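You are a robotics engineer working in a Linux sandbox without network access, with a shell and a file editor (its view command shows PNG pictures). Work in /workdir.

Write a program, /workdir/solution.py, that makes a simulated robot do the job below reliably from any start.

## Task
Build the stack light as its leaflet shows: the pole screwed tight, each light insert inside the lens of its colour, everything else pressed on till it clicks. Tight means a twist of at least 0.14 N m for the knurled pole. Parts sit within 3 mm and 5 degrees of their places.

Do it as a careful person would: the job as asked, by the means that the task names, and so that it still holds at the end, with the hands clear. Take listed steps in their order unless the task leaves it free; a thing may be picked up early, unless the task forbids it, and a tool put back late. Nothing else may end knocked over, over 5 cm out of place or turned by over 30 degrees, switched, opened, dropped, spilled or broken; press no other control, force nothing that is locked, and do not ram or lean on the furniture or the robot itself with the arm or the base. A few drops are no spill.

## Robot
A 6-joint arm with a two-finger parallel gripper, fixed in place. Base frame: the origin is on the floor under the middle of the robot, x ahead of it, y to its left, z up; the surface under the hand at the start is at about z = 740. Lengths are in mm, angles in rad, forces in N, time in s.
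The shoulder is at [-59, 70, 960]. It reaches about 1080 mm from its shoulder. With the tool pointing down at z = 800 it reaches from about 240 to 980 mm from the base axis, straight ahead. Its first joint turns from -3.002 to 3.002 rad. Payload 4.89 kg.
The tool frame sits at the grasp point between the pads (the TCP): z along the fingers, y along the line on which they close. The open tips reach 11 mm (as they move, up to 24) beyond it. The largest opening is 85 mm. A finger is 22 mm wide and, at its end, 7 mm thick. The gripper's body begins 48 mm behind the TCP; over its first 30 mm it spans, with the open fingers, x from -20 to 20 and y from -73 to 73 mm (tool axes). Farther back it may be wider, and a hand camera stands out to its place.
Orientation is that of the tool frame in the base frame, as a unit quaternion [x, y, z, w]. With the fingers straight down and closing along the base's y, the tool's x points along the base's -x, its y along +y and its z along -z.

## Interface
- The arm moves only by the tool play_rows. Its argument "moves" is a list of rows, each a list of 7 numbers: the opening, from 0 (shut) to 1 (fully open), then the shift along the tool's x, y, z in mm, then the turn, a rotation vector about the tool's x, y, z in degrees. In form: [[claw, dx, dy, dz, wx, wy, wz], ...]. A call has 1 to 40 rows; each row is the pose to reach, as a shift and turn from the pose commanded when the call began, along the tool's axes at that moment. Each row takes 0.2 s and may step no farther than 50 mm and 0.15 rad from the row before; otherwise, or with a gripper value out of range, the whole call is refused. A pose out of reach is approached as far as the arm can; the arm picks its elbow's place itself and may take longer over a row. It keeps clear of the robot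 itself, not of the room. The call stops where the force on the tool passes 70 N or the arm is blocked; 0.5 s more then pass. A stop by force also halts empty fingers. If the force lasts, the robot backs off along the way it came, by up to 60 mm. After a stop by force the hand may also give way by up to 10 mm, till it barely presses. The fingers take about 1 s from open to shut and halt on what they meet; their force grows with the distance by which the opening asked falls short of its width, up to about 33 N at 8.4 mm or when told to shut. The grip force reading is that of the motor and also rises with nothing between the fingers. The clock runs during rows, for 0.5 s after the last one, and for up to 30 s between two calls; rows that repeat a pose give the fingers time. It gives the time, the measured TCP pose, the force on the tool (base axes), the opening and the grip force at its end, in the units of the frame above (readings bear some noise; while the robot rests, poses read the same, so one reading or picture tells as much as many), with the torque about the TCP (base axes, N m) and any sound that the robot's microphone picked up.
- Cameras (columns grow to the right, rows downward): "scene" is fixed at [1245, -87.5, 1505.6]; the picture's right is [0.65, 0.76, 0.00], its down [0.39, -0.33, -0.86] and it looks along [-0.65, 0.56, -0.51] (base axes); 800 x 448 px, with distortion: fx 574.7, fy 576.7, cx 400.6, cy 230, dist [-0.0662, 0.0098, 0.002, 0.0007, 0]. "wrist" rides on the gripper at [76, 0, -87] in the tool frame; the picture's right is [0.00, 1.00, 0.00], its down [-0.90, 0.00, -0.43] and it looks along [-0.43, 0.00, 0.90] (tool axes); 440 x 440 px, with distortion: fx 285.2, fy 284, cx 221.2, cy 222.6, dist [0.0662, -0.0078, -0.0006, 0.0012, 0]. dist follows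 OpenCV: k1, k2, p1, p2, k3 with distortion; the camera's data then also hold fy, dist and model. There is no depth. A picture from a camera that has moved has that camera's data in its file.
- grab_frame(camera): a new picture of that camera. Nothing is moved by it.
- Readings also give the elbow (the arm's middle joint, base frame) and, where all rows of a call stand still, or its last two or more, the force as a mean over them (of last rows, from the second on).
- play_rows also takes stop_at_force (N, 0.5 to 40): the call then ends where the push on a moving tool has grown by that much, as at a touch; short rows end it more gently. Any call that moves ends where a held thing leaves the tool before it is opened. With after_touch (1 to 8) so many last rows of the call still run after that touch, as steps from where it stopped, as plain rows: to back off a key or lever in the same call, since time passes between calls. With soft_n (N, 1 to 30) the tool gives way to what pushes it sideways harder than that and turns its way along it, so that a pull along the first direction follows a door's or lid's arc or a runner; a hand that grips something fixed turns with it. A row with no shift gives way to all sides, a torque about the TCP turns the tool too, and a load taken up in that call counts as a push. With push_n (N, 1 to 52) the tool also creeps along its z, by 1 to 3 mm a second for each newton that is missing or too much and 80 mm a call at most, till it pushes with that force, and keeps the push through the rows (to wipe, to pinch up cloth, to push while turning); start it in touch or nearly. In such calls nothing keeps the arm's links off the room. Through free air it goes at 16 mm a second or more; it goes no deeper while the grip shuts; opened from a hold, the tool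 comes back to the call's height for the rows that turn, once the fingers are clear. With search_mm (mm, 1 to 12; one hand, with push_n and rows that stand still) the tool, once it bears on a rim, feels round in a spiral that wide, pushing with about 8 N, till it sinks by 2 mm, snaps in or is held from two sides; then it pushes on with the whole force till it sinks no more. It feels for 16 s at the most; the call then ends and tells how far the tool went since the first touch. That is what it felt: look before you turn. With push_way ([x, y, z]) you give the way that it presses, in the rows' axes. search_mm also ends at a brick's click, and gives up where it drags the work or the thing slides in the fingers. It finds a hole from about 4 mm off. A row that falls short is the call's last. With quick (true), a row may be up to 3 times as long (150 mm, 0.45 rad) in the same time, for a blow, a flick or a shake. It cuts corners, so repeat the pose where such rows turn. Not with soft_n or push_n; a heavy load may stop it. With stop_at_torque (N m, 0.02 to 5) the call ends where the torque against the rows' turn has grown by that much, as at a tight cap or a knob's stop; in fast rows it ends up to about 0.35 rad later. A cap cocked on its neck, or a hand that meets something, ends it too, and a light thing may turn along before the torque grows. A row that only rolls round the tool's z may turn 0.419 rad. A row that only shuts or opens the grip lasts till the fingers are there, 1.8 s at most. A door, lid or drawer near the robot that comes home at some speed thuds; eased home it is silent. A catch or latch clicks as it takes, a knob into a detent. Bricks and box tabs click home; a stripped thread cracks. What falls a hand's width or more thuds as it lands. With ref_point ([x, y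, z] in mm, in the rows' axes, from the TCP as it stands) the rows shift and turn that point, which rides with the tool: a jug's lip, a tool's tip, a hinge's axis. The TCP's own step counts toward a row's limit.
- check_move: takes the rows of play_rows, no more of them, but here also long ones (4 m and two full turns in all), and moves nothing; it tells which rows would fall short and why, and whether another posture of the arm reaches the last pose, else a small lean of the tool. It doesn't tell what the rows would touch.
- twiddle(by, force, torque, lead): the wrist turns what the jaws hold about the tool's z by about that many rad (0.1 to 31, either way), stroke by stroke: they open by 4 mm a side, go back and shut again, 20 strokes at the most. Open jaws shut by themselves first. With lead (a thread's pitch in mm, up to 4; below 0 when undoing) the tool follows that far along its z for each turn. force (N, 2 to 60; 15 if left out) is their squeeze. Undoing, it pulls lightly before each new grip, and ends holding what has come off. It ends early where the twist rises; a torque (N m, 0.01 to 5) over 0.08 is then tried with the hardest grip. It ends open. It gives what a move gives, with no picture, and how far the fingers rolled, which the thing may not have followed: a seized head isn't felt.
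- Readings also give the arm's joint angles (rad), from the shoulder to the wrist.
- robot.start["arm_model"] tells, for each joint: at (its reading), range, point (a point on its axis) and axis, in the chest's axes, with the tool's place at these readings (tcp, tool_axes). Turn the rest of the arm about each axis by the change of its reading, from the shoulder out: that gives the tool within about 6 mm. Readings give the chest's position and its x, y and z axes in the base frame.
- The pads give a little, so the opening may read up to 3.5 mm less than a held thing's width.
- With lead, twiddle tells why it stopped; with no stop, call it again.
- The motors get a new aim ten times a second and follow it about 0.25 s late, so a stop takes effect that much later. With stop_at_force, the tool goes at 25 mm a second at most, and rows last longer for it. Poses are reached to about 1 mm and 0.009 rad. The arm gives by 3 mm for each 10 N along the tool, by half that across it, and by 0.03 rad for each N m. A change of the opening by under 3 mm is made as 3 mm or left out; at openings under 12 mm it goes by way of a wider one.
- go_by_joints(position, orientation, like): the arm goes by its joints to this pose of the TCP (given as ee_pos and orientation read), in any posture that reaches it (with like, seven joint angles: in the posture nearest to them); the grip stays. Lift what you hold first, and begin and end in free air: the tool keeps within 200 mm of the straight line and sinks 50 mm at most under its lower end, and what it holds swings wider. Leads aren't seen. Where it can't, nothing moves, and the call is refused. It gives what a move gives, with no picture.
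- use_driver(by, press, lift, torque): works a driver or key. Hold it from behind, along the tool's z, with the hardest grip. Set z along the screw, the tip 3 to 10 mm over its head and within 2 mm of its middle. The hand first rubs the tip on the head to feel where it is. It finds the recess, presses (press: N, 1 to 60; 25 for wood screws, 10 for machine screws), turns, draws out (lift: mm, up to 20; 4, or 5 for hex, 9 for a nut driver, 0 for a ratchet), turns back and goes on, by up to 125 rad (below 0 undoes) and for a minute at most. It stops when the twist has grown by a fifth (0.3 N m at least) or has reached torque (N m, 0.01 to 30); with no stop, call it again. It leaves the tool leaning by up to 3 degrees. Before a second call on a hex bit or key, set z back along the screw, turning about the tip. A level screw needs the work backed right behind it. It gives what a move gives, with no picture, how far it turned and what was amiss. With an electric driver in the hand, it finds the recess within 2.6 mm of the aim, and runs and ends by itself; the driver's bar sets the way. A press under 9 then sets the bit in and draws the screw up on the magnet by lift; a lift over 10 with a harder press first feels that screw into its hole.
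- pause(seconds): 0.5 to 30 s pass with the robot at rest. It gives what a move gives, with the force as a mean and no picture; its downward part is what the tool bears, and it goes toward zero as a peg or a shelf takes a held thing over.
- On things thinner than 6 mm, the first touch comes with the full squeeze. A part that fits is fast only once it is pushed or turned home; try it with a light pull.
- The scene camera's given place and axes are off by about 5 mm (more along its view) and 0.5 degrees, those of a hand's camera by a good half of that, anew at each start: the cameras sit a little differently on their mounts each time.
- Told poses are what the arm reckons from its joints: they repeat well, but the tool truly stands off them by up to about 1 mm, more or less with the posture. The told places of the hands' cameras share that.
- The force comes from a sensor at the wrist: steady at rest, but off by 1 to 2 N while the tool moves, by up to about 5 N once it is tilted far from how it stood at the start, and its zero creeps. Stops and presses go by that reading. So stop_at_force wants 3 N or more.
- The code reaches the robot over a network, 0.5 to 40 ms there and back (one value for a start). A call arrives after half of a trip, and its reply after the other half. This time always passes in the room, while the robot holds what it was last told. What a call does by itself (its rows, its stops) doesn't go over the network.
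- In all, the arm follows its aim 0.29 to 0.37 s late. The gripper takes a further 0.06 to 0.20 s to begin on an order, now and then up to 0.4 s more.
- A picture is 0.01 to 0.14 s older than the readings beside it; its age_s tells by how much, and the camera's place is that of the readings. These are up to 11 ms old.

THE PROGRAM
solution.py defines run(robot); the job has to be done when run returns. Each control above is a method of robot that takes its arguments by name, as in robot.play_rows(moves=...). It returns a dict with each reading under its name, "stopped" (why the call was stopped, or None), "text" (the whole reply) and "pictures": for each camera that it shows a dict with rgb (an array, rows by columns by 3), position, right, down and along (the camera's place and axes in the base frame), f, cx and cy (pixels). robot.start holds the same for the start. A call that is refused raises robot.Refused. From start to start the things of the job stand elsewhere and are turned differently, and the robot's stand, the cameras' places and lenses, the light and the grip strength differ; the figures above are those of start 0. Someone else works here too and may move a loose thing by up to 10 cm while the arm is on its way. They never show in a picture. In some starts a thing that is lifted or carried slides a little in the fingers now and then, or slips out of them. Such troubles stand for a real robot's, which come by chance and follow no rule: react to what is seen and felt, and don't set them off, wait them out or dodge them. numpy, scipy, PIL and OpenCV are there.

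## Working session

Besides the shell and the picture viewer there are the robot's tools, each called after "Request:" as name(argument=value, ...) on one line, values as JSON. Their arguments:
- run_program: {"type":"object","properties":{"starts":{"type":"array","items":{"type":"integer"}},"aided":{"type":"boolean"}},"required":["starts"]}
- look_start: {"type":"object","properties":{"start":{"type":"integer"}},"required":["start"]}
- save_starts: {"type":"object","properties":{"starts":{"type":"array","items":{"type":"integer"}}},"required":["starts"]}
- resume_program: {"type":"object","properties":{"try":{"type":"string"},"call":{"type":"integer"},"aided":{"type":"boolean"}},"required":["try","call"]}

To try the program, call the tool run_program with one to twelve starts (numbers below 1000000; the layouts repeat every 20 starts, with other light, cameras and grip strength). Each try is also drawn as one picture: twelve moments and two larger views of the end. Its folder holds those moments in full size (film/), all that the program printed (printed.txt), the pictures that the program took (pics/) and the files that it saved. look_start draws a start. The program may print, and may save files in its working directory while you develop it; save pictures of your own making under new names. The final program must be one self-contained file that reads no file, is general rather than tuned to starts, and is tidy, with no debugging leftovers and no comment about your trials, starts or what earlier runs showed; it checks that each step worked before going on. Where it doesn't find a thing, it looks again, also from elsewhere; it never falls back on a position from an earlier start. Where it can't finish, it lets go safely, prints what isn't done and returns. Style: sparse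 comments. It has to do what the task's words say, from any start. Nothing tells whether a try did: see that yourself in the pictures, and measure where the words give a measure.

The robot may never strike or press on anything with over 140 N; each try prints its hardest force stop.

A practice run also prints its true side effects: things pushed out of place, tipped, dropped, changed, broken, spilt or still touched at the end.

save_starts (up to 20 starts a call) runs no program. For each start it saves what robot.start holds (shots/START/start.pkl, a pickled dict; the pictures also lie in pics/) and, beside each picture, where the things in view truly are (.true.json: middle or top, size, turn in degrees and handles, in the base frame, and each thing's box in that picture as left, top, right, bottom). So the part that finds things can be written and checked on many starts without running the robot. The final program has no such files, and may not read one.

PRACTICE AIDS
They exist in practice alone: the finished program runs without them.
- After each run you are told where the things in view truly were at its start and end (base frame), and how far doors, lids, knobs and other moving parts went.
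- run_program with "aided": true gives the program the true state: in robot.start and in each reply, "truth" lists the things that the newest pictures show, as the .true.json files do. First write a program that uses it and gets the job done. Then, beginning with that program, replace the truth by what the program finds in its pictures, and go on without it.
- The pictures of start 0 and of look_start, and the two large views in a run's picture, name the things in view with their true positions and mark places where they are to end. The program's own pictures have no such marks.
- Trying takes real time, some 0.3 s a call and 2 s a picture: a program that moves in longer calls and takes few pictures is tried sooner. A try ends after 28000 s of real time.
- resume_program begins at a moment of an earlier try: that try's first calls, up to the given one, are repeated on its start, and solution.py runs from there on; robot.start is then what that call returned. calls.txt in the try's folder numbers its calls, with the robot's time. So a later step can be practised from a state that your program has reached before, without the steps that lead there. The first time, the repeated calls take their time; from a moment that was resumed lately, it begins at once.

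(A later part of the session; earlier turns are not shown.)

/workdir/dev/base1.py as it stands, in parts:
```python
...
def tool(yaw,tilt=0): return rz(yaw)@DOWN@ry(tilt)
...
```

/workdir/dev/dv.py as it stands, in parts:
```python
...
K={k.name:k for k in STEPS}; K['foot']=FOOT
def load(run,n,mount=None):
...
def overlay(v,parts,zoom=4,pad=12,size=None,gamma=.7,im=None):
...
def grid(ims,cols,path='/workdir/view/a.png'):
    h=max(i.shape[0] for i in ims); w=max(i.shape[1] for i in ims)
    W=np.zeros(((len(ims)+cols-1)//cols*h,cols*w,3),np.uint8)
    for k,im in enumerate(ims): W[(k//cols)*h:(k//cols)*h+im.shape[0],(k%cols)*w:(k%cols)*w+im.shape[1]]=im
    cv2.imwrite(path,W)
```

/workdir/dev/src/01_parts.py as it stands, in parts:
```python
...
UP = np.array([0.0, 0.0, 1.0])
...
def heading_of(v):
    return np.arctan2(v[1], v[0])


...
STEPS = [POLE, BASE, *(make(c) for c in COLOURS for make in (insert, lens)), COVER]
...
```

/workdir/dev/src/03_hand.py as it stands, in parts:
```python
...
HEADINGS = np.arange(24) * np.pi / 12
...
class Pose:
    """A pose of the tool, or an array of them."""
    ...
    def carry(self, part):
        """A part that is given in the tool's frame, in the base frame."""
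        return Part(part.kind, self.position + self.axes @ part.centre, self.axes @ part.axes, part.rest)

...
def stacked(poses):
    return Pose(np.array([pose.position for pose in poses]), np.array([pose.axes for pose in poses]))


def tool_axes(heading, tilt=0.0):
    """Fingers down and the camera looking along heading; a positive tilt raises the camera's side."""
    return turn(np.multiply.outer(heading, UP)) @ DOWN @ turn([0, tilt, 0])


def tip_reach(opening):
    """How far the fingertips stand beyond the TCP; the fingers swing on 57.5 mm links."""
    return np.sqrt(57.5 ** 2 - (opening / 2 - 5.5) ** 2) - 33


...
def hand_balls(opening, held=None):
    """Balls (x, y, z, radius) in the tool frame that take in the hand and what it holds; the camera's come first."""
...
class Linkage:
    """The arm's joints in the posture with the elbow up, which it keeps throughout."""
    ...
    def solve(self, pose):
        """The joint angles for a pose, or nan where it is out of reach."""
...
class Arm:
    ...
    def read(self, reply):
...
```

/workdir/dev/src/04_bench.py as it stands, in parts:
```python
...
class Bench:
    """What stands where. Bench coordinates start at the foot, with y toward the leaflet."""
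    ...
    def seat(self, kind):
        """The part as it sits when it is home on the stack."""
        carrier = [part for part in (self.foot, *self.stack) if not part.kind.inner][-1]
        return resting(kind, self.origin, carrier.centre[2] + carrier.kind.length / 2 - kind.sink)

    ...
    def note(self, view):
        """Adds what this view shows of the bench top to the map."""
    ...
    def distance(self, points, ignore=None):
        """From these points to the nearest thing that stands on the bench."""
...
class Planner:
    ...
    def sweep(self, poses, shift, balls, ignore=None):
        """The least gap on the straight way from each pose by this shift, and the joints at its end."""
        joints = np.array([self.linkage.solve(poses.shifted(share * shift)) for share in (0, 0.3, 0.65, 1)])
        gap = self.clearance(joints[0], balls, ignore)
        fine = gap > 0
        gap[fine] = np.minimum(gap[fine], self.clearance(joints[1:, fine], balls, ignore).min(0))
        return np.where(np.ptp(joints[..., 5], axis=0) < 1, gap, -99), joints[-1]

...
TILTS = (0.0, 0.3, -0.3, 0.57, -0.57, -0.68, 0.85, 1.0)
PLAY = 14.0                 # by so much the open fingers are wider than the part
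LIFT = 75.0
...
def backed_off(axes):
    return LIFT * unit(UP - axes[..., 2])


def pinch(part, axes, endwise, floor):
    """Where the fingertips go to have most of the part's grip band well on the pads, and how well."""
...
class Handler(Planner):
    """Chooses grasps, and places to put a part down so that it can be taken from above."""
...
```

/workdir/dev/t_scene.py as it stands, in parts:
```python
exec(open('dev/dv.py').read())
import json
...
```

View /workdir/runs/010_start0/film.png

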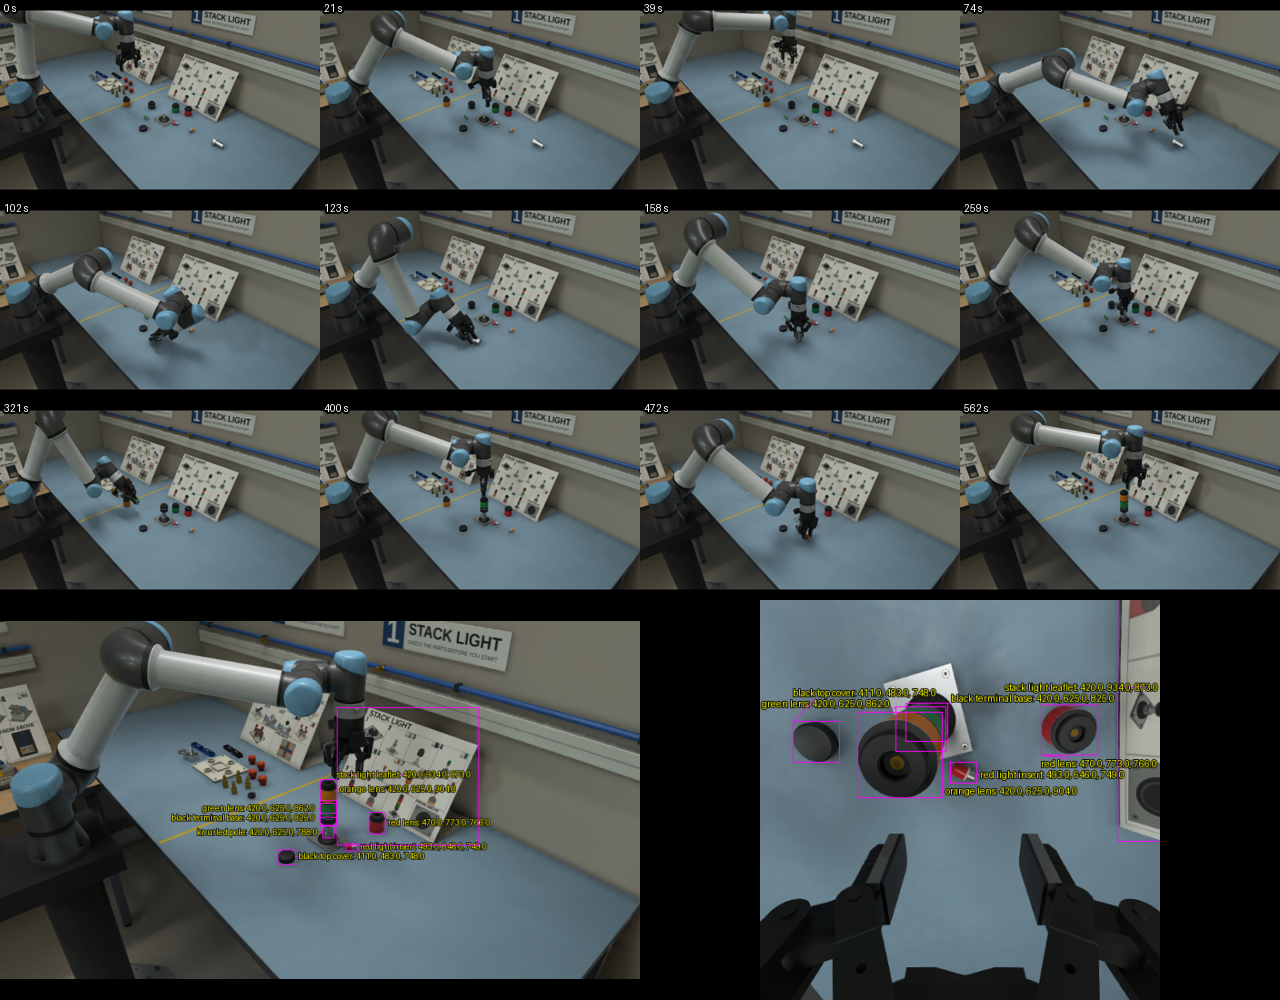

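```bash
cd /workdir && sed -n '/^fit knurled/,/^fit green lens/p' runs/010_start0/log.txt | cut -c1-260
```

```text
fit knurled pole
approach knurled pole
   #38 rows1  t 60.8 p [ 670.1  476.9 1017.1] F [ 0.  -0.7 -0.6] M [0.1, 0.04, 0.01] w 36.3 0.0  
   #39 rows17  t 65.0 p [749.  682.6 840.2] F [-1.   0.7 -0.4] M [-0.03, -0.11, -0.06] w 36.3 0.2  
look knurled pole
   #41 shot 14
  = look <knurled pole side [760.1 684.  754.4] h10 err [ 0.1 -1.   0.4] tilt 97>  [0.8s]
   #42 rows1  t 74.2 p [749.3 682.5 840.2] F [-0.9  0.4 -0.1] M [-0.03, -0.07, -0.04] w 36.3 0.1  
   #43 rows5  t 75.9 p [739.3 680.1 834.4] F [-0.3  1.5 -0.5] M [-0.09, 0.0, -0.16] w 36.3 0.1  
look knurled pole
   #45 shot 15
  = look <knurled pole side [759.5 683.7 754.4] h10 err [-0.5 -1.3  0.4] tilt 97>  [0.8s]
  = approach (G(P[769.8 685.5 766.4] h-170 t0.85 w22 c1.1), (P[531.7 459.4 766.4] h30 t0.85, <knurled pole side [540.8 464.7 754.4] h-150 err [-219.2 -220.3    0.4] tilt 97>))  [11.5s]
pick G(P[769.8 685.5 766.4] h-170 t0.85 w22 c1.1)
   #46 rows2  t 80.8 p [747.3 681.6 818. ] F [-0.7  1.4  0.5] M [-0.11, 0.08, -0.15] w 36.3 0.1  
   #47 rows14 {'stop_at_force': 5} t 84.2 p [769.5 685.6 766.2] F [-1.1  1.6  0.2] M [-0.12, -0.02, -0.17] w 36.3 0.0  
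      miss [-0.3  0.1 -0.2] [-0.1 -0.   0.1]
   #48 rows1  t 85.7 p [769.4 685.6 766.3] F [-1.2  1.5  0.1] M [-0.14, 0.0, -0.18] w 22.1 32.6  
   #49 rows7  t 87.7 p [769.3 685.4 841.6] F [-0.5  1.5 -0.7] M [-0.07, -0.03, -0.17] w 22.1 32.9  
  = pick  [-15.6   0.    0.3] upright 145.8 err [-0.6 -0.3 -0.3] tilt 97 [0.0s]
put P[531.7 459.4 766.4] h30 t0.85 <knurled pole side [540.8 464.7 754.4] h-150 err [-219.2 -219.3  -75.6] tilt 97>
   #50 rows4  t 89.2 p [769.4 685.5 900.2] F [-1.1  1.5 -1.3] M [-0.07, -0.11, -0.19] w 22.1 32.9  
   #51 rows21  t 94.0 p [591.1 501.  848.8] F [ 0.3 -1.5 -1.7] M [0.1, 0.05, -0.07] w 22.1 32.9  
   #52 rows6  t 95.9 p [531.1 459.8 899.3] F [ 0.6 -0.5 -0.8] M [-0.01, 0.04, -0.06] w 22.1 33.0  
   #53 rows4  t 97.3 p [531.4 459.1 841.3] F [ 0.6 -0.9 -1.1] M [0.02, 0.05, -0.11] w 22.1 33.0  
check_hold
   #55 shot 16
  = check_hold  [-17.8   0.    3.5] upright 140.0 err [-0.6 -0.1 -4.1] tilt 98 [0.1s]
   #56 rows14 {'stop_at_force': 5} t 102.0 p [531.7 459.3 778. ] F [ 1.2 -0.5 -0.1] M [0.03, 0.01, -0.1] w 22.1 32.9  
      miss [-0.  -0.1 -0.4] [ 0.3 -0.1 -0.2]
   #57 rows15 {'stop_at_force': 3} t 104.6 p [531.8 459.6 766.3] F [ 0.7 -0.9 -0.1] M [0.04, 0.01, -0.1] w 22.1 33.1 stopped in row 11: the force on the tool changed by as much as was ask {'stopped in row 11': "the force on the tool changed by as much as was a
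      miss [0.1 0.2 7.9] [-0.1  0.  -0.2]
   #58 rows1  t 105.8 p [531.8 459.6 766.2] F [ 0.8 -1.1 -0.1] M [0.07, -0.02, -0.12] w 36.3 0.1  
   #59 rows8  t 108.1 p [558.6 474.6 834.6] F [ 0.2 -0.9 -0.8] M [0.0, 0.04, -0.1] w 36.3 0.1  
  = put   [0.2s]
approach knurled pole
   #60 rows1  t 109.4 p [558.5 474.6 834.7] F [ 0.7 -0.8 -0.7] M [0.01, 0.04, -0.12] w 36.3 0.0  
   #61 rows4  t 111.0 p [540.8 457.3 900.3] F [ 0.9 -1.3 -0.7] M [0.06, 0.09, -0.17] w 36.3 0.1  
   #62 rows18  t 115.2 p [503.2 442.8 900.1] F [ 0.   2.  -0.2] M [-0.17, 0.04, -0.15] w 36.3 0.0  
   #63 rows4  t 116.7 p [503.5 443.1 838.4] F [-0.8  1.7  0.3] M [-0.15, -0.02, -0.14] w 36.3 0.0  
look knurled pole
   #65 shot 17
  = look <orange light insert side [595.9 668.7 749. ] h94 err [0.9 1.7 0. ] tilt 90> <knurled pole side [541.4 462.2 754.4] h-152 err [0.4 0.2 0.4] tilt 97>  [1.0s]
  = approach (G(P[526.3 454.  767.8] h28 t-0.68 w22 c1.6), (P[544.8 469.7 783.4] h-75 t1.01, <knurled pole up [540.8 484.7 768. ] h0 err [-0.2 22.7 14. ] tilt 97>))  [1.8s]
pick G(P[526.3 454.  767.8] h28 t-0.68 w22 c1.6)
   #66 rows2  t 119.9 p [509.5 445.  820.6] F [-0.9  1.5  0.1] M [-0.14, -0.03, -0.13] w 36.3 0.0  
   #67 rows14 {'stop_at_force': 5} t 123.4 p [526.7 454.4 767.8] F [-0.4  1.4  0.1] M [-0.13, 0.03, -0.11] w 36.3 0.0  
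      miss [ 0.4  0.4 -0. ] [-0.   0.   0.1]
   #68 rows1  t 124.8 p [526.7 454.4 767.7] F [-0.4  1.4  0.3] M [-0.15, 0.05, -0.1] w 21.6 33.2  
   #69 rows7  t 126.9 p [525.9 453.8 843.1] F [-1.1  1.7 -0.6] M [-0.15, -0.07, -0.18] w 21.6 31.9  
  = pick  [-4.6  0.  20.8] upright 58.2 err [ 0.5 -0.3  0.8] tilt 97 [0.0s]
put P[544.8 469.7 783.4] h-75 t1.01 <knurled pole up [540.8 484.7 768. ] h0 err [  0.8  22.7 -61. ] tilt 97>
   #70 rows4  t 128.4 p [526.4 453.9 899.7] F [-0.7  1.7 -0.7] M [-0.15, -0.04, -0.17] w 21.6 32.1  
   #71 rows21  t 133.3 p [544.6 469.4 858.9] F [-0.1  3.6  1.5] M [-0.49, -0.07, 0.08] w 21.6 32.5  
check_hold
   #73 shot 18
  = check_hold  [-10.7   0.   28.5] upright 62.9 err [-0.3  2.4 -9.4] tilt 0 [0.1s]
   #74 rows14 {'stop_at_force': 5} t 137.8 p [544.7 470.  794.9] F [0.2 3.7 1.9] M [-0.56, -0.06, 0.12] w 21.6 33.3  
      miss [-0.1  0.3 -0.5] [-0.1 -0.1 -0.1]
   #75 rows15 {'stop_at_force': 3} t 140.7 p [544.7 469.9 782.9] F [-0.1  3.6  2.7] M [-0.53, -0.09, 0.11] w 21.6 32.9 stopped in row 12: the force on the tool changed by as much as was ask {'stopped in row 12': "the force on the tool changed by as much as was
      miss [-0.1  0.2  7.5] [-0.  -0.1  0. ]
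   #76 rows1  t 141.9 p [544.8 469.9 782.9] F [0.1 3.6 2.4] M [-0.55, -0.06, 0.15] w 36.3 0.0  
   #77 rows8  t 144.2 p [554.  435.1 848.2] F [0.2 3.4 2.3] M [-0.54, -0.04, 0.12] w 36.3 0.1  
  = put   [0.2s]
approach knurled pole
   #78 rows1  t 145.2 p [554.  435.2 848.2] F [0.3 3.4 2.1] M [-0.55, -0.04, 0.13] w 36.3 0.0  
   #79 rows4  t 146.6 p [553.9 435.1 899.8] F [0.9 3.3 1.6] M [-0.43, 0.03, 0.19] w 36.3 0.1  
   #80 rows12  t 149.7 p [540.2 487.9 862.1] F [ 0.1 -0.6 -0.8] M [0.08, 0.0, 0.01] w 36.3 0.1  
look knurled pole
   #82 shot 19
  = look <top cover up [411.4 483.  748.5] h0 err [ 0.4 -0.   0.5] tilt 0> <knurled pole up [541.  485.1 768. ] h0 err [-0.   0.1  0. ] tilt 0>  [0.9s]
  = approach (G(P[541.  485.1 787.2] h-45 t0.00 w22 c-0.9), None)  [1.1s]
pick G(P[541.  485.1 787.2] h-45 t0.00 w22 c-0.9)
   #83 rows2  t 152.7 p [540.7 484.9 843.8] F [ 0.3 -0.7 -0.3] M [0.1, 0.03, 0.02] w 36.3 0.1  
   #84 rows14 {'stop_at_force': 5} t 156.3 p [541.1 485.5 787.5] F [ 0.  -0.4  0. ] M [0.06, 0.01, 0.02] w 36.3 0.0  
      miss [0.1 0.4 0.3] [-0.3 -0.   0.1]
   #85 rows1  t 157.6 p [541.2 485.4 787.6] F [ 0.4 -0.9  0.4] M [0.11, 0.05, 0.01] w 22.1 32.6  
   #86 rows7  t 159.6 p [541.3 484.4 862. ] F [-0.3 -0.2 -1.1] M [0.06, -0.05, 0.02] w 22.1 32.8  
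  = pick  [-0.   0.  19.6] upright -0.1 err [ 0.2 -0.6 -0.6] tilt 0 [0.0s]
mount knurled pole
   #87 rows7  t 161.8 p [420.2 624.8 850.3] F [ 0.3 -1.  -0.1] M [0.16, 0.05, 0.0] w 22.1 33.0  
   #88 rows3  t 163.0 p [420.3 624.7 843.4] F [ 0.  -0.5 -0.1] M [0.09, 0.01, 0.02] w 22.1 32.9  
check_hold
   #90 shot 20
  = check_hold  [-0.4  0.  19.6] upright 0.5 err [ 0.6 -0.5 -0.2] tilt 0 [0.1s]
   #91 rows2  t 165.2 p [420.3 624.7 843.4] F [ 0.  -0.2 -0.3] M [0.05, 0.0, 0.03] w 22.1 32.4  
   #92 rows7 {'stop_at_force': 5} t 167.2 p [420.5 624.6 823. ] F [ 0.2 -0.7 -0.5] M [0.1, 0.04, 0.01] w 22.1 33.5  
      miss [ 0.  -0.   0.4] [-0.   0.1 -0.1]
   #93 rows10 {'stop_at_force': 5} t 169.2 p [420.7 624.8 813.1] F [ 0.6  0.1 -0.4] M [0.02, 0.06, 0.04] w 22.1 32.8 stopped in row 7: the force on the tool changed by as much as was aske {'stopped in row 7': "the force on the tool changed by as much as was as
      miss [0.2 0.2 7.5] [-0.   0.1 -0.3]
   #94 rows5 {'push_n': 6} t 170.8 p [420.7 624.8 813.1] F [-0.5 -1.2  5.3] M [-0.02, 0.1, 0.05] w 22.1 33.1  
   #95 rows3  t 172.1 p [420.7 624.8 813.1] F [ 0.2 -0.5  2.3] M [0.03, 0.04, 0.07] w 22.1 33.3  
   #96 twiddle {'by': 22, 'force': 20, 'torque': 0.22, 'lead': 1.5} t 234.4 p [420.7 624.8 809.9] F [-0.  -0.  -0.5] M [0.02, -0.06, 0.03] w 32.4 0.1  {'fingers rolled': 16.93, 'strokes': 6}
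   #97 twiddle {'by': 22, 'force': 20, 'torque': 0.22, 'lead': 1.5} t 258.9 p [419.8 624.5 810.1] F [ 0.4 -0.  -0.8] M [0.0, 0.11, 0.01] w 32.4 0.0 the twist at the wrist rose to the torque asked for {'fingers rolled': 1.833, 'strokes': 3}
   #98 rows1  t 260.4 p [419.8 624.5 810.1] F [ 0.6 -0.1 -0.8] M [0.0, 0.06, 0.01] w 36.3 0.1  
   #99 rows6  t 262.3 p [419.7 624.6 866.3] F [-0.3 -0.8 -0.5] M [0.13, -0.09, 0.02] w 36.3 0.1  
  = mount   [0.2s]
  = fit   [15.2s]
fit terminal base
approach terminal base
   #100 rows1  t 263.7 p [419.7 624.6 866.4] F [-0.  -0.7 -0.7] M [0.1, -0.04, 0.01] w 60.5 0.1  
   #101 rows6  t 265.6 p [266.6 655.1 842.6] F [ 0.4 -0.8 -0.7] M [0.14, 0.04, 0.01] w 60.5 0.0  
look terminal base
   #103 shot 21
  = look <green lens up [396.1 741.1 766. ] h0 err [2.1 1.1 0. ] tilt 0> <terminal base up [266.5 655.7 761. ] h0 err [ 0.5 -0.3  0. ] tilt 0> <green light insert side [340.6 555.7 749. ] h173 err [ 0.6 -0.3  0. ] tilt 90>  [0.8s]
  = approach (G(P[266.5 655.7 767.8] h30 t0.00 w46 c-0.6), None)  [1.0s]
pick G(P[266.5 655.7 767.8] h30 t0.00 w46 c-0.6)
   #104 rows2  t 268.4 p [266.2 655.6 823.7] F [ 0.  -0.3 -0.2] M [0.03, -0.01, 0.03] w 60.5 0.0  
   #105 rows14 {'stop_at_force': 5} t 271.9 p [266.7 655.8 767.4] F [-0.4 -0.9 -0.3] M [0.14, -0.08, 0.03] w 60.5 0.1  
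      miss [ 0.2  0.1 -0.4] [0.3 0.2 0.3]
   #106 rows1  t 273.7 p [266.7 655.8 767.6] F [-0.5 -1.1 -0. ] M [0.17, -0.08, 0.03] w 46.0 32.9  
   #107 rows7  t 275.8 p [266.9 655.8 842.9] F [ 0.1 -0.7 -1.2] M [0.09, 0.01, 0.03] w 46.0 32.7  
  = pick  [0.2 0.  6.6] upright 0.0 err [ 0.7 -0.4  0.3] tilt 1 [0.0s]
mount terminal base
   #108 rows4  t 277.3 p [266.7 655.8 900.3] F [ 0.1  0.2 -1.3] M [-0.03, 0.0, 0.02] w 46.0 32.6  
   #109 rows6  t 279.1 p [420.9 624.4 867.6] F [ 0.2 -0.4 -1.3] M [0.06, 0.03, 0.03] w 46.0 32.3  
check_hold
   #111 shot 22
  = check_hold  [0.5 0.  6.2] upright 0.6 err [-0.7 -0.6  0.1] tilt 0 [0.1s]
   #112 rows2  t 281.3 p [420.9 624.6 867.2] F [-0.5 -0.5 -0.7] M [0.07, -0.07, 0.02] w 46.0 33.1  
   #113 rows7 {'stop_at_force': 5} t 283.4 p [421.3 625.  846.1] F [ 0.3 -0.9 -1.2] M [0.11, 0.01, 0.05] w 46.0 32.7  
      miss [ 0.1  0.3 -0.1] [-0.  -0.2 -0.2]
   #114 rows10 {'stop_at_force': 5} t 285.9 p [421.  625.  833.2] F [-0.1 -1.   0.6] M [0.13, 0.04, 0.03] w 46.0 32.5 stopped in row 10: the force on the tool changed by as much as was ask {'stopped in row 10': "the force on the tool changed by as much as was 
      miss [-0.2  0.3  4. ] [ 0.3  0.1 -0.2]
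   #115 rows5 {'push_n': 32} t 287.6 p [420.8 625.  829.7] F [-3.5 -5.3 21.6] M [-0.09, 0.05, 0.06] w 45.5 32.9  {'heard': 'snap'}
   #116 rows3  t 288.8 p [420.8 625.  829.7] F [-2.5 -4.  15.5] M [0.03, -0.03, 0.06] w 45.5 32.5  
   #117 rows1  t 290.9 p [420.7 624.9 829.7] F [ 0.3 -0.8  0.1] M [0.14, -0.03, 0.03] w 60.5 0.0  
   #118 rows6  t 292.7 p [420.7 624.8 878.6] F [ 0.  -0.7 -0.6] M [0.1, -0.01, 0.01] w 60.5 0.1  
      miss [-0.1 -0.2 -7.1] [ 0.  -0.1 -0. ]
  = mount   [0.2s]
  = fit   [1.2s]
fit green light insert
approach green light insert
   #119 rows1  t 294.5 p [420.7 624.8 878.5] F [-0.2 -0.9 -0.7] M [0.11, -0.03, 0.01] w 31.3 0.0  
   #120 rows4  t 296.0 p [421.9 624.6 959.9] F [-0.2 -0.3 -0.8] M [0.04, -0.05, 0.02] w 31.3 0.1  
   #121 rows20  t 300.7 p [321.5 579.7 948.1] F [-0.7  0.  -1. ] M [0.01, -0.11, 0.01] w 31.3 0.1  
   #122 rows5  t 302.3 p [296.7 561.6 959.9] F [-0.9  0.9 -0.9] M [-0.07, -0.11, -0.08] w 31.3 0.0  
   #123 rows5  t 304.0 p [296.1 561.2 835.3] F [-0.8  0.8 -0.4] M [-0.06, -0.07, -0.05] w 31.3 0.2  
look green light insert
   #125 shot 23
  = look <top cover up [411.8 482.6 748.5] h0 err [ 0.8 -0.4  0.5] tilt 0> <green light insert side [340.  556.3 749. ] h174 err [0.  0.3 0. ] tilt 90> <orange light insert side [596.6 667.4 749. ] h90 err [1.6 0.4 0. ] tilt 90>  [0.5s]
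  = approach (G(P[326.4 557.7 766.4] h-186 t0.85 w17.4 c1.1), (P[265.6 535.7 769.7] h30 t-0.72, <green light insert up [280.7 544.4 756. ] h0 err [-59.3 -11.6   7. ] tilt 90>))  [1.5s]
pick G(P[326.4 557.7 766.4] h-186 t0.85 w17.4 c1.1)
   #126 rows2  t 306.9 p [303.2 560.1 817.4] F [-1.4  0.5 -0.5] M [-0.03, -0.11, -0.03] w 31.3 0.1  
   #127 rows14 {'stop_at_force': 5} t 310.3 p [326.5 557.5 766.8] F [-1.3  0.9 -0.5] M [-0.08, -0.13, -0.07] w 31.3 0.2  
      miss [ 0.1 -0.2  0.4] [-0.2 -0.  -0. ]
   #128 rows1  t 311.6 p [326.4 557.5 766.6] F [-1.3  0.8 -0.8] M [-0.05, -0.14, -0.04] w 17.9 33.2  
   #129 rows7  t 313.6 p [326.5 557.6 841.1] F [-0.7  0.8 -1.1] M [-0.05, -0.11, -0.1] w 17.9 32.9  
  = pick  [-4.3  0.  21.9] upright -41.0 err [ 0.1  0.2 -0.5] tilt 90 [0.0s]
put P[265.6 535.7 769.7] h30 t-0.72 <green light insert up [280.7 544.4 756. ] h0 err [-59.3 -11.6 -68. ] tilt 90>
   #130 rows20  t 318.7 p [275.8 538.2 840.2] F [-0.7  1.5  0. ] M [-0.12, -0.01, -0.15] w 17.9 32.7  
   #131 rows4  t 320.2 p [265.5 535.6 844.8] F [-0.3  1.5 -0.1] M [-0.12, 0.03, -0.14] w 17.9 32.9  
check_hold
   #133 shot 24
  = check_hold  [-3.7  0.  21. ] upright -44.1 err [-0.  -0.1  0.3] tilt 1 [0.1s]
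   #134 rows14 {'stop_at_force': 5} t 324.8 p [265.4 535.7 781.2] F [-0.5  1.8  0.7] M [-0.2, 0.07, -0.15] w 17.9 33.2  
      miss [-0.2  0.  -0.5] [-0. -0. -0.]
   #135 rows15 {'stop_at_force': 3} t 327.6 p [265.7 535.9 769.7] F [-1.2  1.8  0.9] M [-0.16, -0.01, -0.18] w 17.9 32.5 stopped in row 11: the force on the tool changed by as much as was ask {'stopped in row 11': "the force on the tool changed by as much as w
      miss [0.1 0.2 8. ] [-0. -0. -0.]
   #136 rows1  t 328.8 p [265.7 535.9 769.6] F [-0.7  1.6  0.4] M [-0.12, 0.03, -0.14] w 31.5 0.1  
   #137 rows8  t 331.1 p [242.5 522.3 839.7] F [-0.5  1.5 -0.2] M [-0.1, -0.02, -0.13] w 31.5 0.0  
  = put   [0.6s]
approach green light insert
   #138 rows1  t 332.1 p [242.6 522.3 839.8] F [-0.5  1.6 -0.1] M [-0.12, 0.0, -0.14] w 31.5 0.0  
   #139 rows10  t 334.8 p [280.3 544.5 851.6] F [-0.1 -0.6 -0.7] M [0.08, -0.03, 0.02] w 31.5 0.1  
look green light insert
   #141 shot 25
  = look <green light insert up [281.1 544.3 756. ] h0 err [0.1 0.3 0. ] tilt 0> <top cover down [409.6 483.3 748.5] h0 err [-1.4  0.3  0.5] tilt 0>  [1.2s]
  = approach (G(P[281.1 544.3 776.4] h30 t0.00 w17.4 c-0.6), None)  [1.5s]
pick G(P[281.1 544.3 776.4] h30 t0.00 w17.4 c-0.6)
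   #142 rows2  t 338.1 p [281.  543.7 832.4] F [ 0.4 -0.6  0.1] M [0.07, 0.05, 0.02] w 31.5 0.0  
   #143 rows14 {'stop_at_force': 5} t 341.5 p [281.5 544.1 777. ] F [-0.2 -0.9  0.3] M [0.13, -0.06, 0.02] w 31.5 0.1  
      miss [ 0.4 -0.2  0.6] [-0.2 -0.2  0.1]
   #144 rows1  t 343.0 p [281.5 543.9 775.9] F [ 0.1 -0.6  0.1] M [0.09, -0.04, 0.02] w 17.9 32.5  
   #145 rows7  t 345.0 p [280.8 544.4 851. ] F [-0.2 -0.9 -1.2] M [0.14, -0.05, 0.02] w 17.9 32.6  
  = pick  [ 0.2  0.  19.9] upright -0.1 err [0.7 0.2 0.1] tilt 0 [0.0s]
mount green light insert
   #146 rows5  t 346.8 p [281.2 544.1 959.8] F [ 0.  -0.4 -0.7] M [0.06, 0.0, 0.01] w 17.9 32.1  
   #147 rows7  t 348.8 p [421.1 624.  905.8] F [-0.7 -0.6 -0.1] M [0.08, -0.1, 0.03] w 17.9 32.3  
check_hold
   #149 shot 26
  = check_hold  [ 2.4  0.  16.5] upright -1.6 err [-1.2 -1.2  3.5] tilt 1 [0.1s]
   #150 rows2  t 351.0 p [422.2 625.2 903.1] F [-0.3 -0.5 -0.4] M [0.04, -0.05, 0.03] w 17.9 32.7  
   #151 rows7 {'stop_at_force': 5} t 353.0 p [422.5 625.6 882. ] F [ 0.5 -0.9  1.6] M [0.1, 0.06, 0.04] w 17.9 33.2  
      miss [0.2 0.1 0.4] [ 0.3 -0.1  0.1]
   #152 rows8 {'stop_at_force': 5} t 354.3 p [422.7 625.9 882. ] F [ 0.1 -0.9  0.9] M [0.13, 0.05, 0.05] w 17.9 32.9 stopped in row 3: the force on the tool changed by as much as was aske {'stopped in row 3': "the force on the tool changed by as much as was as
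      miss [ 0.4  0.4 13.4] [-0.   0.2  0.1]
   #153 rows5 {'push_n': 8, 'search_mm': 4} t 359.6 p [420.2 624.8 875.5] F [-0.8 -1.1  6.8] M [0.1, -0.06, 0.03] w 17.9 32.8 stopped in row 5: it sank and bears again, or is held from two sides;  {'the tool went since the first touch': [-2.7, -1.2, -6.5], 'st
   #154 rows3  t 360.9 p [419.9 624.7 876.6] F [-0.1 -0.7 -0.6] M [0.11, -0.01, 0.01] w 17.9 32.7  
   #155 rows5 {'push_n': 20} t 362.5 p [420.2 625.2 874.1] F [-2.3 -3.7 15. ] M [0.01, 0.15, 0.02] w 17.9 32.7  {'heard': 'snap'}
   #156 rows3  t 363.8 p [420.2 625.2 874.1] F [-2.  -3.6 10.4] M [0.12, 0.12, 0.03] w 17.9 32.4  
   #157 rows1  t 365.5 p [420.2 625.2 874.1] F [ 0.  -0.9 -0.1] M [0.15, 0.01, 0.02] w 31.5 0.0  
   #158 rows6  t 367.3 p [420.4 625.2 921.4] F [ 0.1 -1.  -0.8] M [0.14, -0.01, 0.01] w 31.5 0.1  
      miss [ 0.2  0.  -4.7] [-0.   0.1  0.1]
  = mount   [0.2s]
  = fit   [3.8s]
fit green lens
```

```bash
cd /workdir && grep -A2 '^check_hold' runs/010_start0/log.txt | grep -v '^--' | grep -v '^check_hold' | paste - - | cut -c1-150; cat > dev/t1.py <<'EOF'
exec(open('dev/dv.py').read())
ims=[]
for n in range(14,47):
    v=load(10,n)
    if v.held:
        p=v.tool.carry(v.held); ims.append(overlay(v,[p],size=320,pad=30)); cv2.putText(ims[-1],str(n),(5,20),0,.6,(0,255,255),2)
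grid(ims,4)
EOF
python dev/t1.py
```

```text
   #55 shot 16	  = check_hold  [-17.8   0.    3.5] upright 140.0 err [-0.6 -0.1 -4.1] tilt 98 [0.1s]
   #73 shot 18	  = check_hold  [-10.7   0.   28.5] upright 62.9 err [-0.3  2.4 -9.4] tilt 0 [0.1s]
   #90 shot 20	  = check_hold  [-0.4  0.  19.6] upright 0.5 err [ 0.6 -0.5 -0.2] tilt 0 [0.1s]
   #111 shot 22	  = check_hold  [0.5 0.  6.2] upright 0.6 err [-0.7 -0.6  0.1] tilt 0 [0.1s]
   #133 shot 24	  = check_hold  [-3.7  0.  21. ] upright -44.1 err [-0.  -0.1  0.3] tilt 1 [0.1s]
   #149 shot 26	  = check_hold  [ 2.4  0.  16.5] upright -1.6 err [-1.2 -1.2  3.5] tilt 1 [0.1s]
   #171 shot 28	  = check_hold  [-0.4  0.   6.7] upright -1.3 err [ 0.5  0.1 -0.5] tilt 0 [0.1s]
   #190 shot 30	  = check_hold  [ 6.   0.  14.2] upright -90.0 err [ 0.4 -2.2  2.3] tilt 90 [0.1s]
   #206 shot 32	  = check_hold  [ 1.5  0.  19.8] upright 56.2 err [ 2.3 -1.1  5.3] tilt 1 [0.1s]
   #223 shot 34	  = check_hold  [ 1.9  0.  17.6] upright -1.5 err [-1.5 -1.1  3.9] tilt 0 [0.1s]
   #244 shot 36	  = check_hold  [-0.5  0.   7.2] upright -0.9 err [0.7 0.4 0.1] tilt 0 [0.1s]
```

View /workdir/view/a.png

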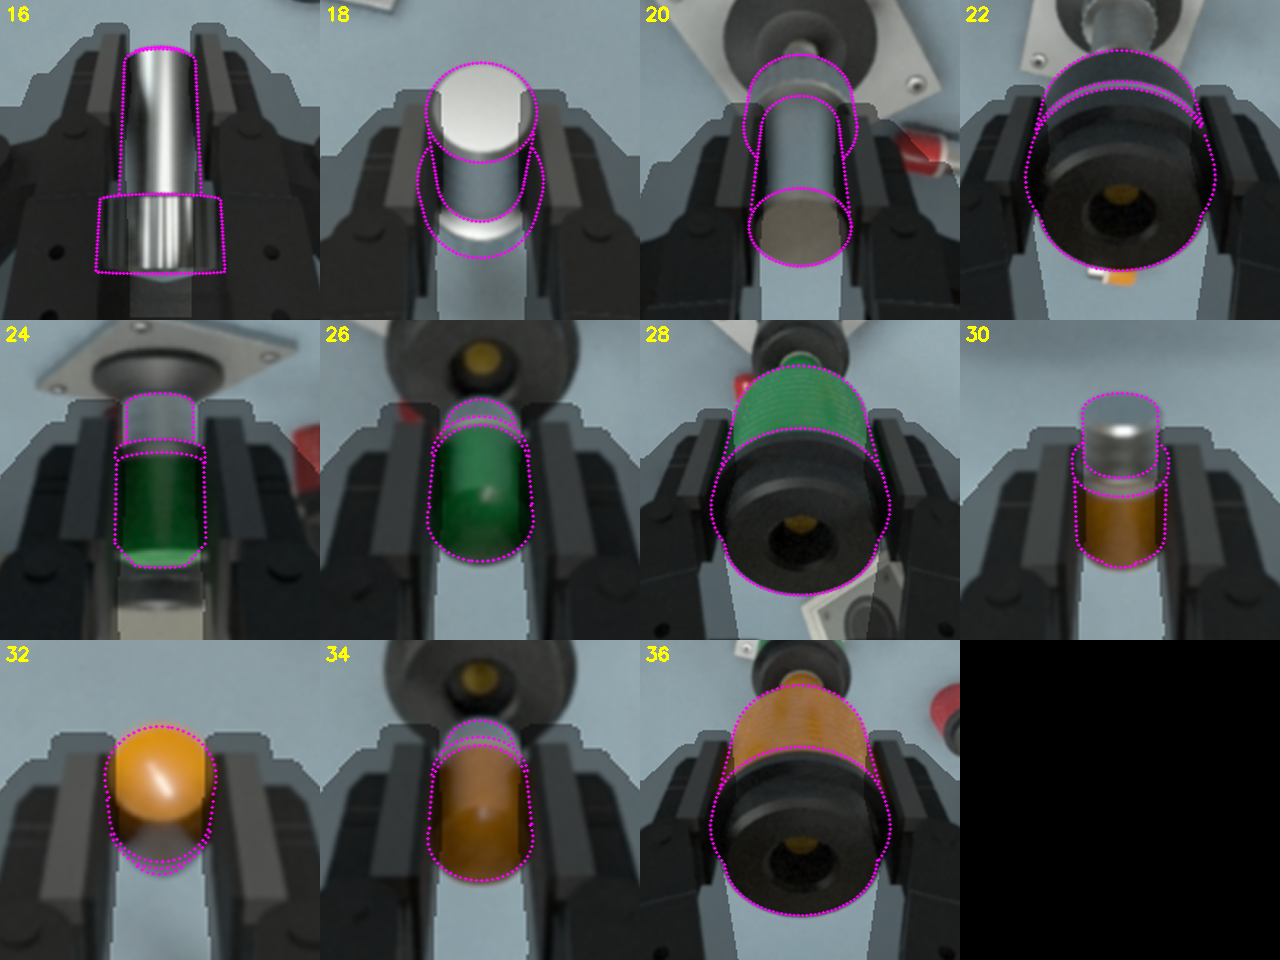

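```bash
cd /workdir && cat >> dev/dv.py <<'EOF'
def world(run,upto=None,first=3):
    """bench and planner as they were at shot upto"""
    d=glob.glob(f'/workdir/runs/{run:03d}_*')[0] if isinstance(run,int) else run
    n=upto or len(glob.glob(d+'/shot*.pkl')); last=load(d,n)
    B=Bench(last.foot,last.s['leaflet'])
    for k in range(first,n+1):
        v=load(d,k,last.s['mount'])
        if v.s['cam']!='wrist' or v.held: continue
        nx=load(d,min(max(k+1,14),n)); B.loose=nx.loose; B.stack=[]
        for kind in STEPS[:v.s['stack']]: B.stack.append(B.seat(kind))
        B.note(v)
    B.loose=last.loose
    L=Linkage(pickle.load(open(d+'/start.pkl','rb')))
    return B,Handler(L,B),last
EOF
cat > dev/t1.py <<'EOF'
exec(open('dev/dv.py').read())
B,H,v=world(10)
p=B.loose[K['red light insert']]; print(p.centre,np.degrees(heading_of(p.axis)))
near=H.linkage.solve(v.tool)
for swing in HEADINGS[::6]:
    out=[]
    for tilt in TILTS:
        axes = tool_axes(swing + heading_of(p.axis), tilt); endwise=abs(np.sin(swing))>.5
        width=p.kind.length if endwise else p.kind.width
        tips,hold=pinch(p,axes,endwise,B.floor); pose=Pose(tips - tip_reach(width) * axes[:, 2], axes)
        gaps,j=H.sweep(stacked([pose, pose]), np.array([backed_off(axes), LIFT * UP]),hand_balls(width + PLAY), p.kind)
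        balls=hand_balls(width+PLAY); d=B.distance(pose.world(balls[:,:3]),p.kind)-balls[:,3]
        out.append(f'{tilt}: {hold:.0f} {gaps.round()} b{d.argmin()} {d.min():.0f}')
    print(round(np.degrees(swing)),' | '.join(out))
print(hand_balls(30).round())
EOF
python dev/t1.py
```

```text
[493.31 644.48 749.  ] -131.5637649704106
0 0.0: 6 [-99. -99.] b30 -3 | 0.3: 3 [-99. -99.] b9 -25 | -0.3: 3 [-99. -99.] b30 1 | 0.57: 2 [-99. -99.] b48 -26 | -0.57: 2 [-99. -99.] b33 4 | -0.68: 2 [-99. -99.] b33 4 | 0.85: 2 [-99. -99.] b48 -25 | 1.0: 2 [-99. -99.] b47 -30
90 0.0: 7 [-3. -3.] b33 -3 | 0.3: 5 [2. 2.] b33 2 | -0.3: 5 [-24. -24.] b48 -24 | 0.57: 5 [2. 2.] b30 2 | -0.57: 5 [-31. -31.] b48 -31 | -0.68: 4 [-25. -25.] b48 -25 | 0.85: 4 [2. 2.] b30 2 | 1.0: 5 [2. 2.] b30 2
180 0.0: 6 [-3. -3.] b14 -3 | 0.3: 3 [-0. -0.] b0 -0 | -0.3: 3 [-25. -25.] b9 -25 | 0.57: 2 [-99. -99.] b11 4 | -0.57: 2 [-26. -26.] b29 -26 | -0.68: 2 [-27. -27.] b29 -27 | 0.85: 2 [-99. -99.] b11 1 | 1.0: 2 [-99. -99.] b11 1
270 0.0: 7 [-3. -3.] b11 -3 | 0.3: 5 [-24. -24.] b29 -24 | -0.3: 5 [2. 2.] b11 2 | 0.57: 5 [-31. -31.] b29 -31 | -0.57: 5 [2. 2.] b14 2 | -0.68: 4 [2. 2.] b14 2 | 0.85: 4 [-37. -37.] b28 -19 | 1.0: 5 [-57. -57.] b27 -15
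[[  77.    0.  -97.   22.]
 [  77.    0. -114.   22.]
 [  50.    0. -120.   20.]
 [ -44.    0.  -97.   22.]
 [ -44.    0. -110.   22.]
 [   0.  -15.  -70.   25.]
 [   0.   15.  -70.   25.]
 [   0.    0. -108.   42.]
 [   0.    0. -135.   42.]
 [   0.    0. -165.   44.]
 [   0.    0. -195.   48.]
 [  -6.   18.   19.    5.]
 [  -6.   18.   10.    5.]
 [  -6.   18.   -0.    5.]
 [   6.   18.   19.    5.]
 [   6.   18.   10.    5.]
 [   6.   18.   -0.    5.]
 [  -6.   24.    4.    8.]
 [  -6.   24.  -12.   11.]
 [   6.   24.    4.    8.]
 [   6.   24.  -12.   11.]
 [ -10.   23.  -20.   13.]
 [ -10.   18.  -50.   13.]
 [ -10.   12.  -80.   13.]
 [  10.   23.  -20.   13.]
 [  10.   18.  -50.   13.]
 [  10.   12.  -80.   13.]
 [   0.   36.  -27.   19.]
 [   0.   46.  -53.   19.]
 [   0.   56.  -78.   19.]
 [  -6.  -18.   19.    5.]
 [  -6.  -18.   10.    5.]
 [  -6.  -18.   -0.    5.]
 [   6.  -18.   19.    5.]
 [   6.  -18.   10.    5.]
 [   6.  -18.   -0.    5.]
 [  -6.  -24.    4.    8.]
 [  -6.  -24.  -12.   11.]
 [   6.  -24.    4.    8.]
 [   6.  -24.  -12.   11.]
 [ -10.  -23.  -20.   13.]
 [ -10.  -18.  -50.   13.]
 [ -10.  -12.  -80.   13.]
 [  10.  -23.  -20.   13.]
 [  10.  -18.  -50.   13.]
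 [  10.  -12.  -80.   13.]
 [   0.  -36.  -27.   19.]
 [   0.  -46.  -53.   19.]
 [   0.  -56.  -78.   19.]]
```

```bash
cd /workdir && cat > solution.py <<'EOF'
import numpy as np
def run(robot):
    def rows(r,**k):
        o=robot.play_rows(moves=r,**k)
        print(r[-1],k,o['ee_pos'],o.get('mean force',o['ft_force']),o['wrist_torque'],o['opening'],round(o['joint angles'][-1],3),o.get('heard'),o['stopped'])
        return o
    rows([[0,0,0,0,0,0,0]])
    for i in range(3): rows([[0,0,0,0,0,0,-0.0]]*2)
    for i in range(14): rows([[0,0,0,0,0,0,1.0]]*2)
    for i in range(8): rows([[0,0,0,0,0,0,4.0]]*2)
    for i in range(10): rows([[0,0,0,0,0,0,-2.0]]*2)
EOF
```

```text
(no output)
```

Request:
resume_program(try="010_start0", call=97)

```text
start 0: the program ran to its end; ended at 297 s after 36 calls; force stops 0; side effects: light pole is still touched; picture: runs/011_start0/film.png
truly, at the start (base frame, mm): knurled pole middle [760.0, 685.0, 754.0], turned 10.0 degrees; black terminal base middle [266.0, 656.0, 761.0], turned 46.0 degrees; green light insert middle [340.0, 556.0, 749.0], turned -8.0 degrees; green lens middle [394.0, 740.0, 766.0], turned -91.0 degrees; orange light insert middle [595.0, 667.0, 749.0], turned -85.0 degrees; orange lens middle [140.0, 553.0, 766.0], turned 113.0 degrees; red light insert middle [493.0, 646.0, 749.0], turned 48.0 degrees; red lens middle [470.0, 773.0, 766.0], turned 62.0 degrees; black top cover middle [411.0, 483.0, 748.0], turned 98.0 degrees; black thumb nut middle [62.0, 595.0, 747.0], turned -90.0 degrees; brass cup holder middle [0.0, 565.0, 763.0], turned -90.0 degrees; brass cup holder middle [0.0, 620.0, 763.0], turned -90.0 degrees; red suction cup middle [10.0, 675.0, 755.0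], turned -90.0 degrees; brass cup holder middle [-60.0, 565.0, 763.0], turned -90.0 degrees; brass cup holder middle [-60.0, 620.0, 763.0], turned -90.0 degrees; red suction cup middle [-55.0, 675.0, 755.0], turned -90.0 degrees
truly, at the end (base frame, mm): knurled pole middle [420.0, 625.0, 788.0], turned -52.0 degrees; black terminal base middle [266.0, 656.0, 761.0], turned 46.0 degrees; green light insert middle [340.0, 556.0, 749.0], turned -8.0 degrees; green lens middle [394.0, 740.0, 766.0], turned -91.0 degrees; orange light insert middle [595.0, 667.0, 749.0], turned -85.0 degrees; orange lens middle [140.0, 553.0, 766.0], turned 113.0 degrees; red light insert middle [493.0, 646.0, 749.0], turned 48.0 degrees; red lens middle [470.0, 773.0, 766.0], turned 62.0 degrees; black top cover middle [411.0, 483.0, 748.0], turned 98.0 degrees; stack light leaflet middle [420.0, 934.0, 873.0], turned 0.0 degrees; black thumb nut middle [62.0, 595.0, 747.0], turned -90.0 degrees; red suction cup middle [10.0, 675.0, 755.0], turned -90.0 degrees; brass cup holder middle [0.0, 620.0, 763.0], turned -90.0 degrees; brass cup holder middle [0.0, 565.0, 763.0], turned -90.0 degrees
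1.6 0.682 None None
[0, 0, 0, 0, 0, 0, 1.0] {} [419.5, 624.8, 810.2] [0.3, -0.6, -0.6] [0.09, 0.03, 0.29] 21.6 0.7 None None
[0, 0, 0, 0, 0, 0, 1.0] {} [419.5, 624.7, 810.2] [0.5, -0.5, -0.4] [0.09, 0.07, 0.3] 21.6 0.716 None None
[0, 0, 0, 0, 0, 0, 1.0] {} [419.4, 624.8, 810.2] [0.1, -0.6, -0.5] [0.07, 0.0, 0.32] 22.1 0.731 None None
[0, 0, 0, 0, 0, 0, 1.0] {} [419.4, 624.8, 810.2] [0.4, -0.7, -0.3] [0.1, 0.04, 0.36] 22.1 0.749 None None
[0, 0, 0, 0, 0, 0, 1.0] {} [419.4, 624.8, 810.2] [0.2, -0.6, -0.7] [0.08, -0.02, 0.35] 22.1 0.764 None None
[0, 0, 0, 0, 0, 0, 4.0] {} [419.2, 624.9, 810.2] [-2.3, 1.8, -0.4] [0.03, 0.01, 0.29] 22.1 0.841 None None
[0, 0, 0, 0, 0, 0, 4.0] {} [419.3, 624.9, 810.2] [-1.4, 1.4, -0.4] [0.1, 0.08, 0.21] 22.1 0.909 None None
[0, 0, 0, 0, 0, 0, 4.0] {} [419.8, 624.9, 810.2] [-0.9, 1.6, 0.0] [0.11, -0.02, 0.27] 21.6 0.976 None None
[0, 0, 0, 0, 0, 0, 4.0] {} [419.8, 625.0, 810.2] [-0.6, 0.1, 0.1] [0.04, -0.1, 0.35] 22.1 1.045 None None
[0, 0, 0, 0, 0, 0, 4.0] {} [419.5, 625.1, 810.2] [-0.8, 0.3, -0.5] [0.02, 0.01, 0.32] 22.1 1.114 None None
[0, 0, 0, 0, 0, 0, 4.0] {} [420.0, 625.0, 810.2] [0.6, -0.4, -0.4] [0.04, -0.08, 0.22] 22.1 1.19 None None
[0, 0, 0, 0, 0, 0, 4.0] {} [419.8, 625.1, 810.2] [-0.1, -0.2, -0.7] [0.1, 0.01, 0.23] 21.6 1.257 None None
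[0, 0, 0, 0, 0, 0, 4.0] {} [419.8, 625.2, 810.2] [0.5, -1.0, -0.7] [0.15, 0.05, 0.27] 21.6 1.323 None None
[0, 0, 0, 0, 0, 0, -2.0] {} [419.8, 625.2, 810.2] [0.6, -0.8, -0.6] [0.12, 0.08, -0.24] 21.6 1.306 None None
[0, 0, 0, 0, 0, 0, -2.0] {} [419.8, 625.2, 810.2] [-0.6, -1.0, -0.3] [0.15, -0.08, -0.24] 21.6 1.272 None None
[0, 0, 0, 0, 0, 0, -2.0] {} [419.8, 625.1, 810.2] [-0.4, 0.0, -0.3] [0.0, -0.06, -0.25] 21.6 1.234 None None
[0, 0, 0, 0, 0, 0, -2.0] {} [419.8, 625.1, 810.3] [-0.1, 0.1, -0.3] [0.0, -0.02, -0.22] 21.6 1.201 None None
[0, 0, 0, 0, 0, 0, -2.0] {} [419.8, 625.1, 810.3] [-0.1, -0.7, 0.0] [0.09, -0.03, -0.22] 21.6 1.168 None None
[0, 0, 0, 0, 0, 0, -2.0] {} [419.8, 625.1, 810.3] [-0.1, -0.5, -0.4] [0.08, 0.0, -0.17] 21.6 1.133 None None
[0, 0, 0, 0, 0, 0, -2.0] {} [419.8, 625.0, 810.3] [0.2, -0.4, -0.4] [0.07, 0.03, -0.17] 21.6 1.094 None None
[0, 0, 0, 0, 0, 0, -2.0] {} [419.8, 625.0, 810.3] [0.0, -0.6, -0.2] [0.09, -0.03, -0.14] 21.6 1.061 None None
[0, 0, 0, 0, 0, 0, -2.0] {} [419.8, 625.0, 810.3] [0.6, -0.7, -0.7] [0.11, 0.09, -0.11] 21.6 1.021 None None
[0, 0, 0, 0, 0, 0, -2.0] {} [419.8, 625.0, 810.3] [-0.2, -0.6, -0.8] [0.1, -0.01, -0.11] 21.6 0.986 None None
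```

```bash
cd /workdir && cut -c1-150 runs/011_start0/printed.txt | head -16; sed -n 95,99p runs/010_start0/calls.txt | cut -c1-300
```

```text
[0, 0, 0, 0, 0, 0, 0] {} [419.7, 624.6, 810.2] [0.55, -0.09, -0.68] [0.0, 0.12, 0.04] 21.6 0.532 None None
[0, 0, 0, 0, 0, 0, -0.0] {} [419.7, 624.6, 810.2] [0.54, -0.13, -0.56] [-0.02, 0.03, 0.02] 21.6 0.532 None None
[0, 0, 0, 0, 0, 0, -0.0] {} [419.7, 624.6, 810.2] [0.55, -0.12, -0.5] [0.01, 0.05, 0.02] 21.6 0.532 None None
[0, 0, 0, 0, 0, 0, -0.0] {} [419.7, 624.6, 810.2] [0.54, -0.09, -0.55] [-0.03, 0.06, 0.03] 21.6 0.532 None None
[0, 0, 0, 0, 0, 0, 1.0] {} [419.7, 624.6, 810.2] [0.7, 0.3, -0.8] [-0.05, 0.08, 0.25] 21.6 0.534 None None
[0, 0, 0, 0, 0, 0, 1.0] {} [419.7, 624.6, 810.2] [0.8, -0.3, -0.6] [0.05, 0.08, 0.24] 21.6 0.555 None None
[0, 0, 0, 0, 0, 0, 1.0] {} [419.6, 624.7, 810.2] [0.1, -0.1, -0.4] [0.04, -0.01, 0.24] 21.6 0.578 None None
[0, 0, 0, 0, 0, 0, 1.0] {} [419.6, 624.7, 810.2] [0.1, -0.2, -0.8] [0.04, -0.01, 0.24] 21.6 0.59 None None
[0, 0, 0, 0, 0, 0, 1.0] {} [419.6, 624.7, 810.2] [0.2, -0.1, -0.3] [0.03, 0.01, 0.25] 21.6 0.613 None None
[0, 0, 0, 0, 0, 0, 1.0] {} [419.6, 624.7, 810.2] [0.1, -0.3, -0.7] [0.06, 0.01, 0.26] 21.6 0.632 None None
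[0, 0, 0, 0, 0, 0, 1.0] {} [419.6, 624.7, 810.2] [0.1, -0.5, -0.5] [0.09, -0.02, 0.26] 21.6 0.642 None None
[0, 0, 0, 0, 0, 0, 1.0] {} [419.6, 624.7, 810.2] [-0.4, -1.3, -0.4] [0.18, -0.08, 0.23] 21.6 0.663 None None
[0, 0, 0, 0, 0, 0, 1.0] {} [419.6, 624.8, 810.2] [0.1, -0.8, -0.5] [0.11, -0.02, 0.27] 21.6 0.682 None None
[0, 0, 0, 0, 0, 0, 1.0] {} [419.5, 624.8, 810.2] [0.3, -0.6, -0.6] [0.09, 0.03, 0.29] 21.6 0.7 None None
[0, 0, 0, 0, 0, 0, 1.0] {} [419.5, 624.7, 810.2] [0.5, -0.5, -0.4] [0.09, 0.07, 0.3] 21.6 0.716 None None
[0, 0, 0, 0, 0, 0, 1.0] {} [419.4, 624.8, 810.2] [0.1, -0.6, -0.5] [0.07, 0.0, 0.32] 22.1 0.731 None None
95 172.1 s play_rows
96 234.4 s twiddle
97 258.9 s twiddle
98 260.4 s play_rows
99 262.3 s play_rows
```

```bash
cd /workdir && cat > solution.py <<'EOF'
import numpy as np
def run(robot):
    def rows(r,**k):
        o=robot.play_rows(moves=r,**k)
        print(len(r),r[-1][3],k,o['time'],o['ee_pos'],o.get('mean force'),o['ft_force'],o['opening'],o.get('heard'),o['stopped'])
        return o
    Z=[[0,0,0,0,0,0,0]]
    rows(Z*8,push_n=32)
    rows(Z*3)
    rows(Z*8,push_n=1)
    rows(Z*3)
    for i in range(14): rows([[0,0,0,-1,0,0,0]]*3)
EOF
```

```text
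(no output)
```

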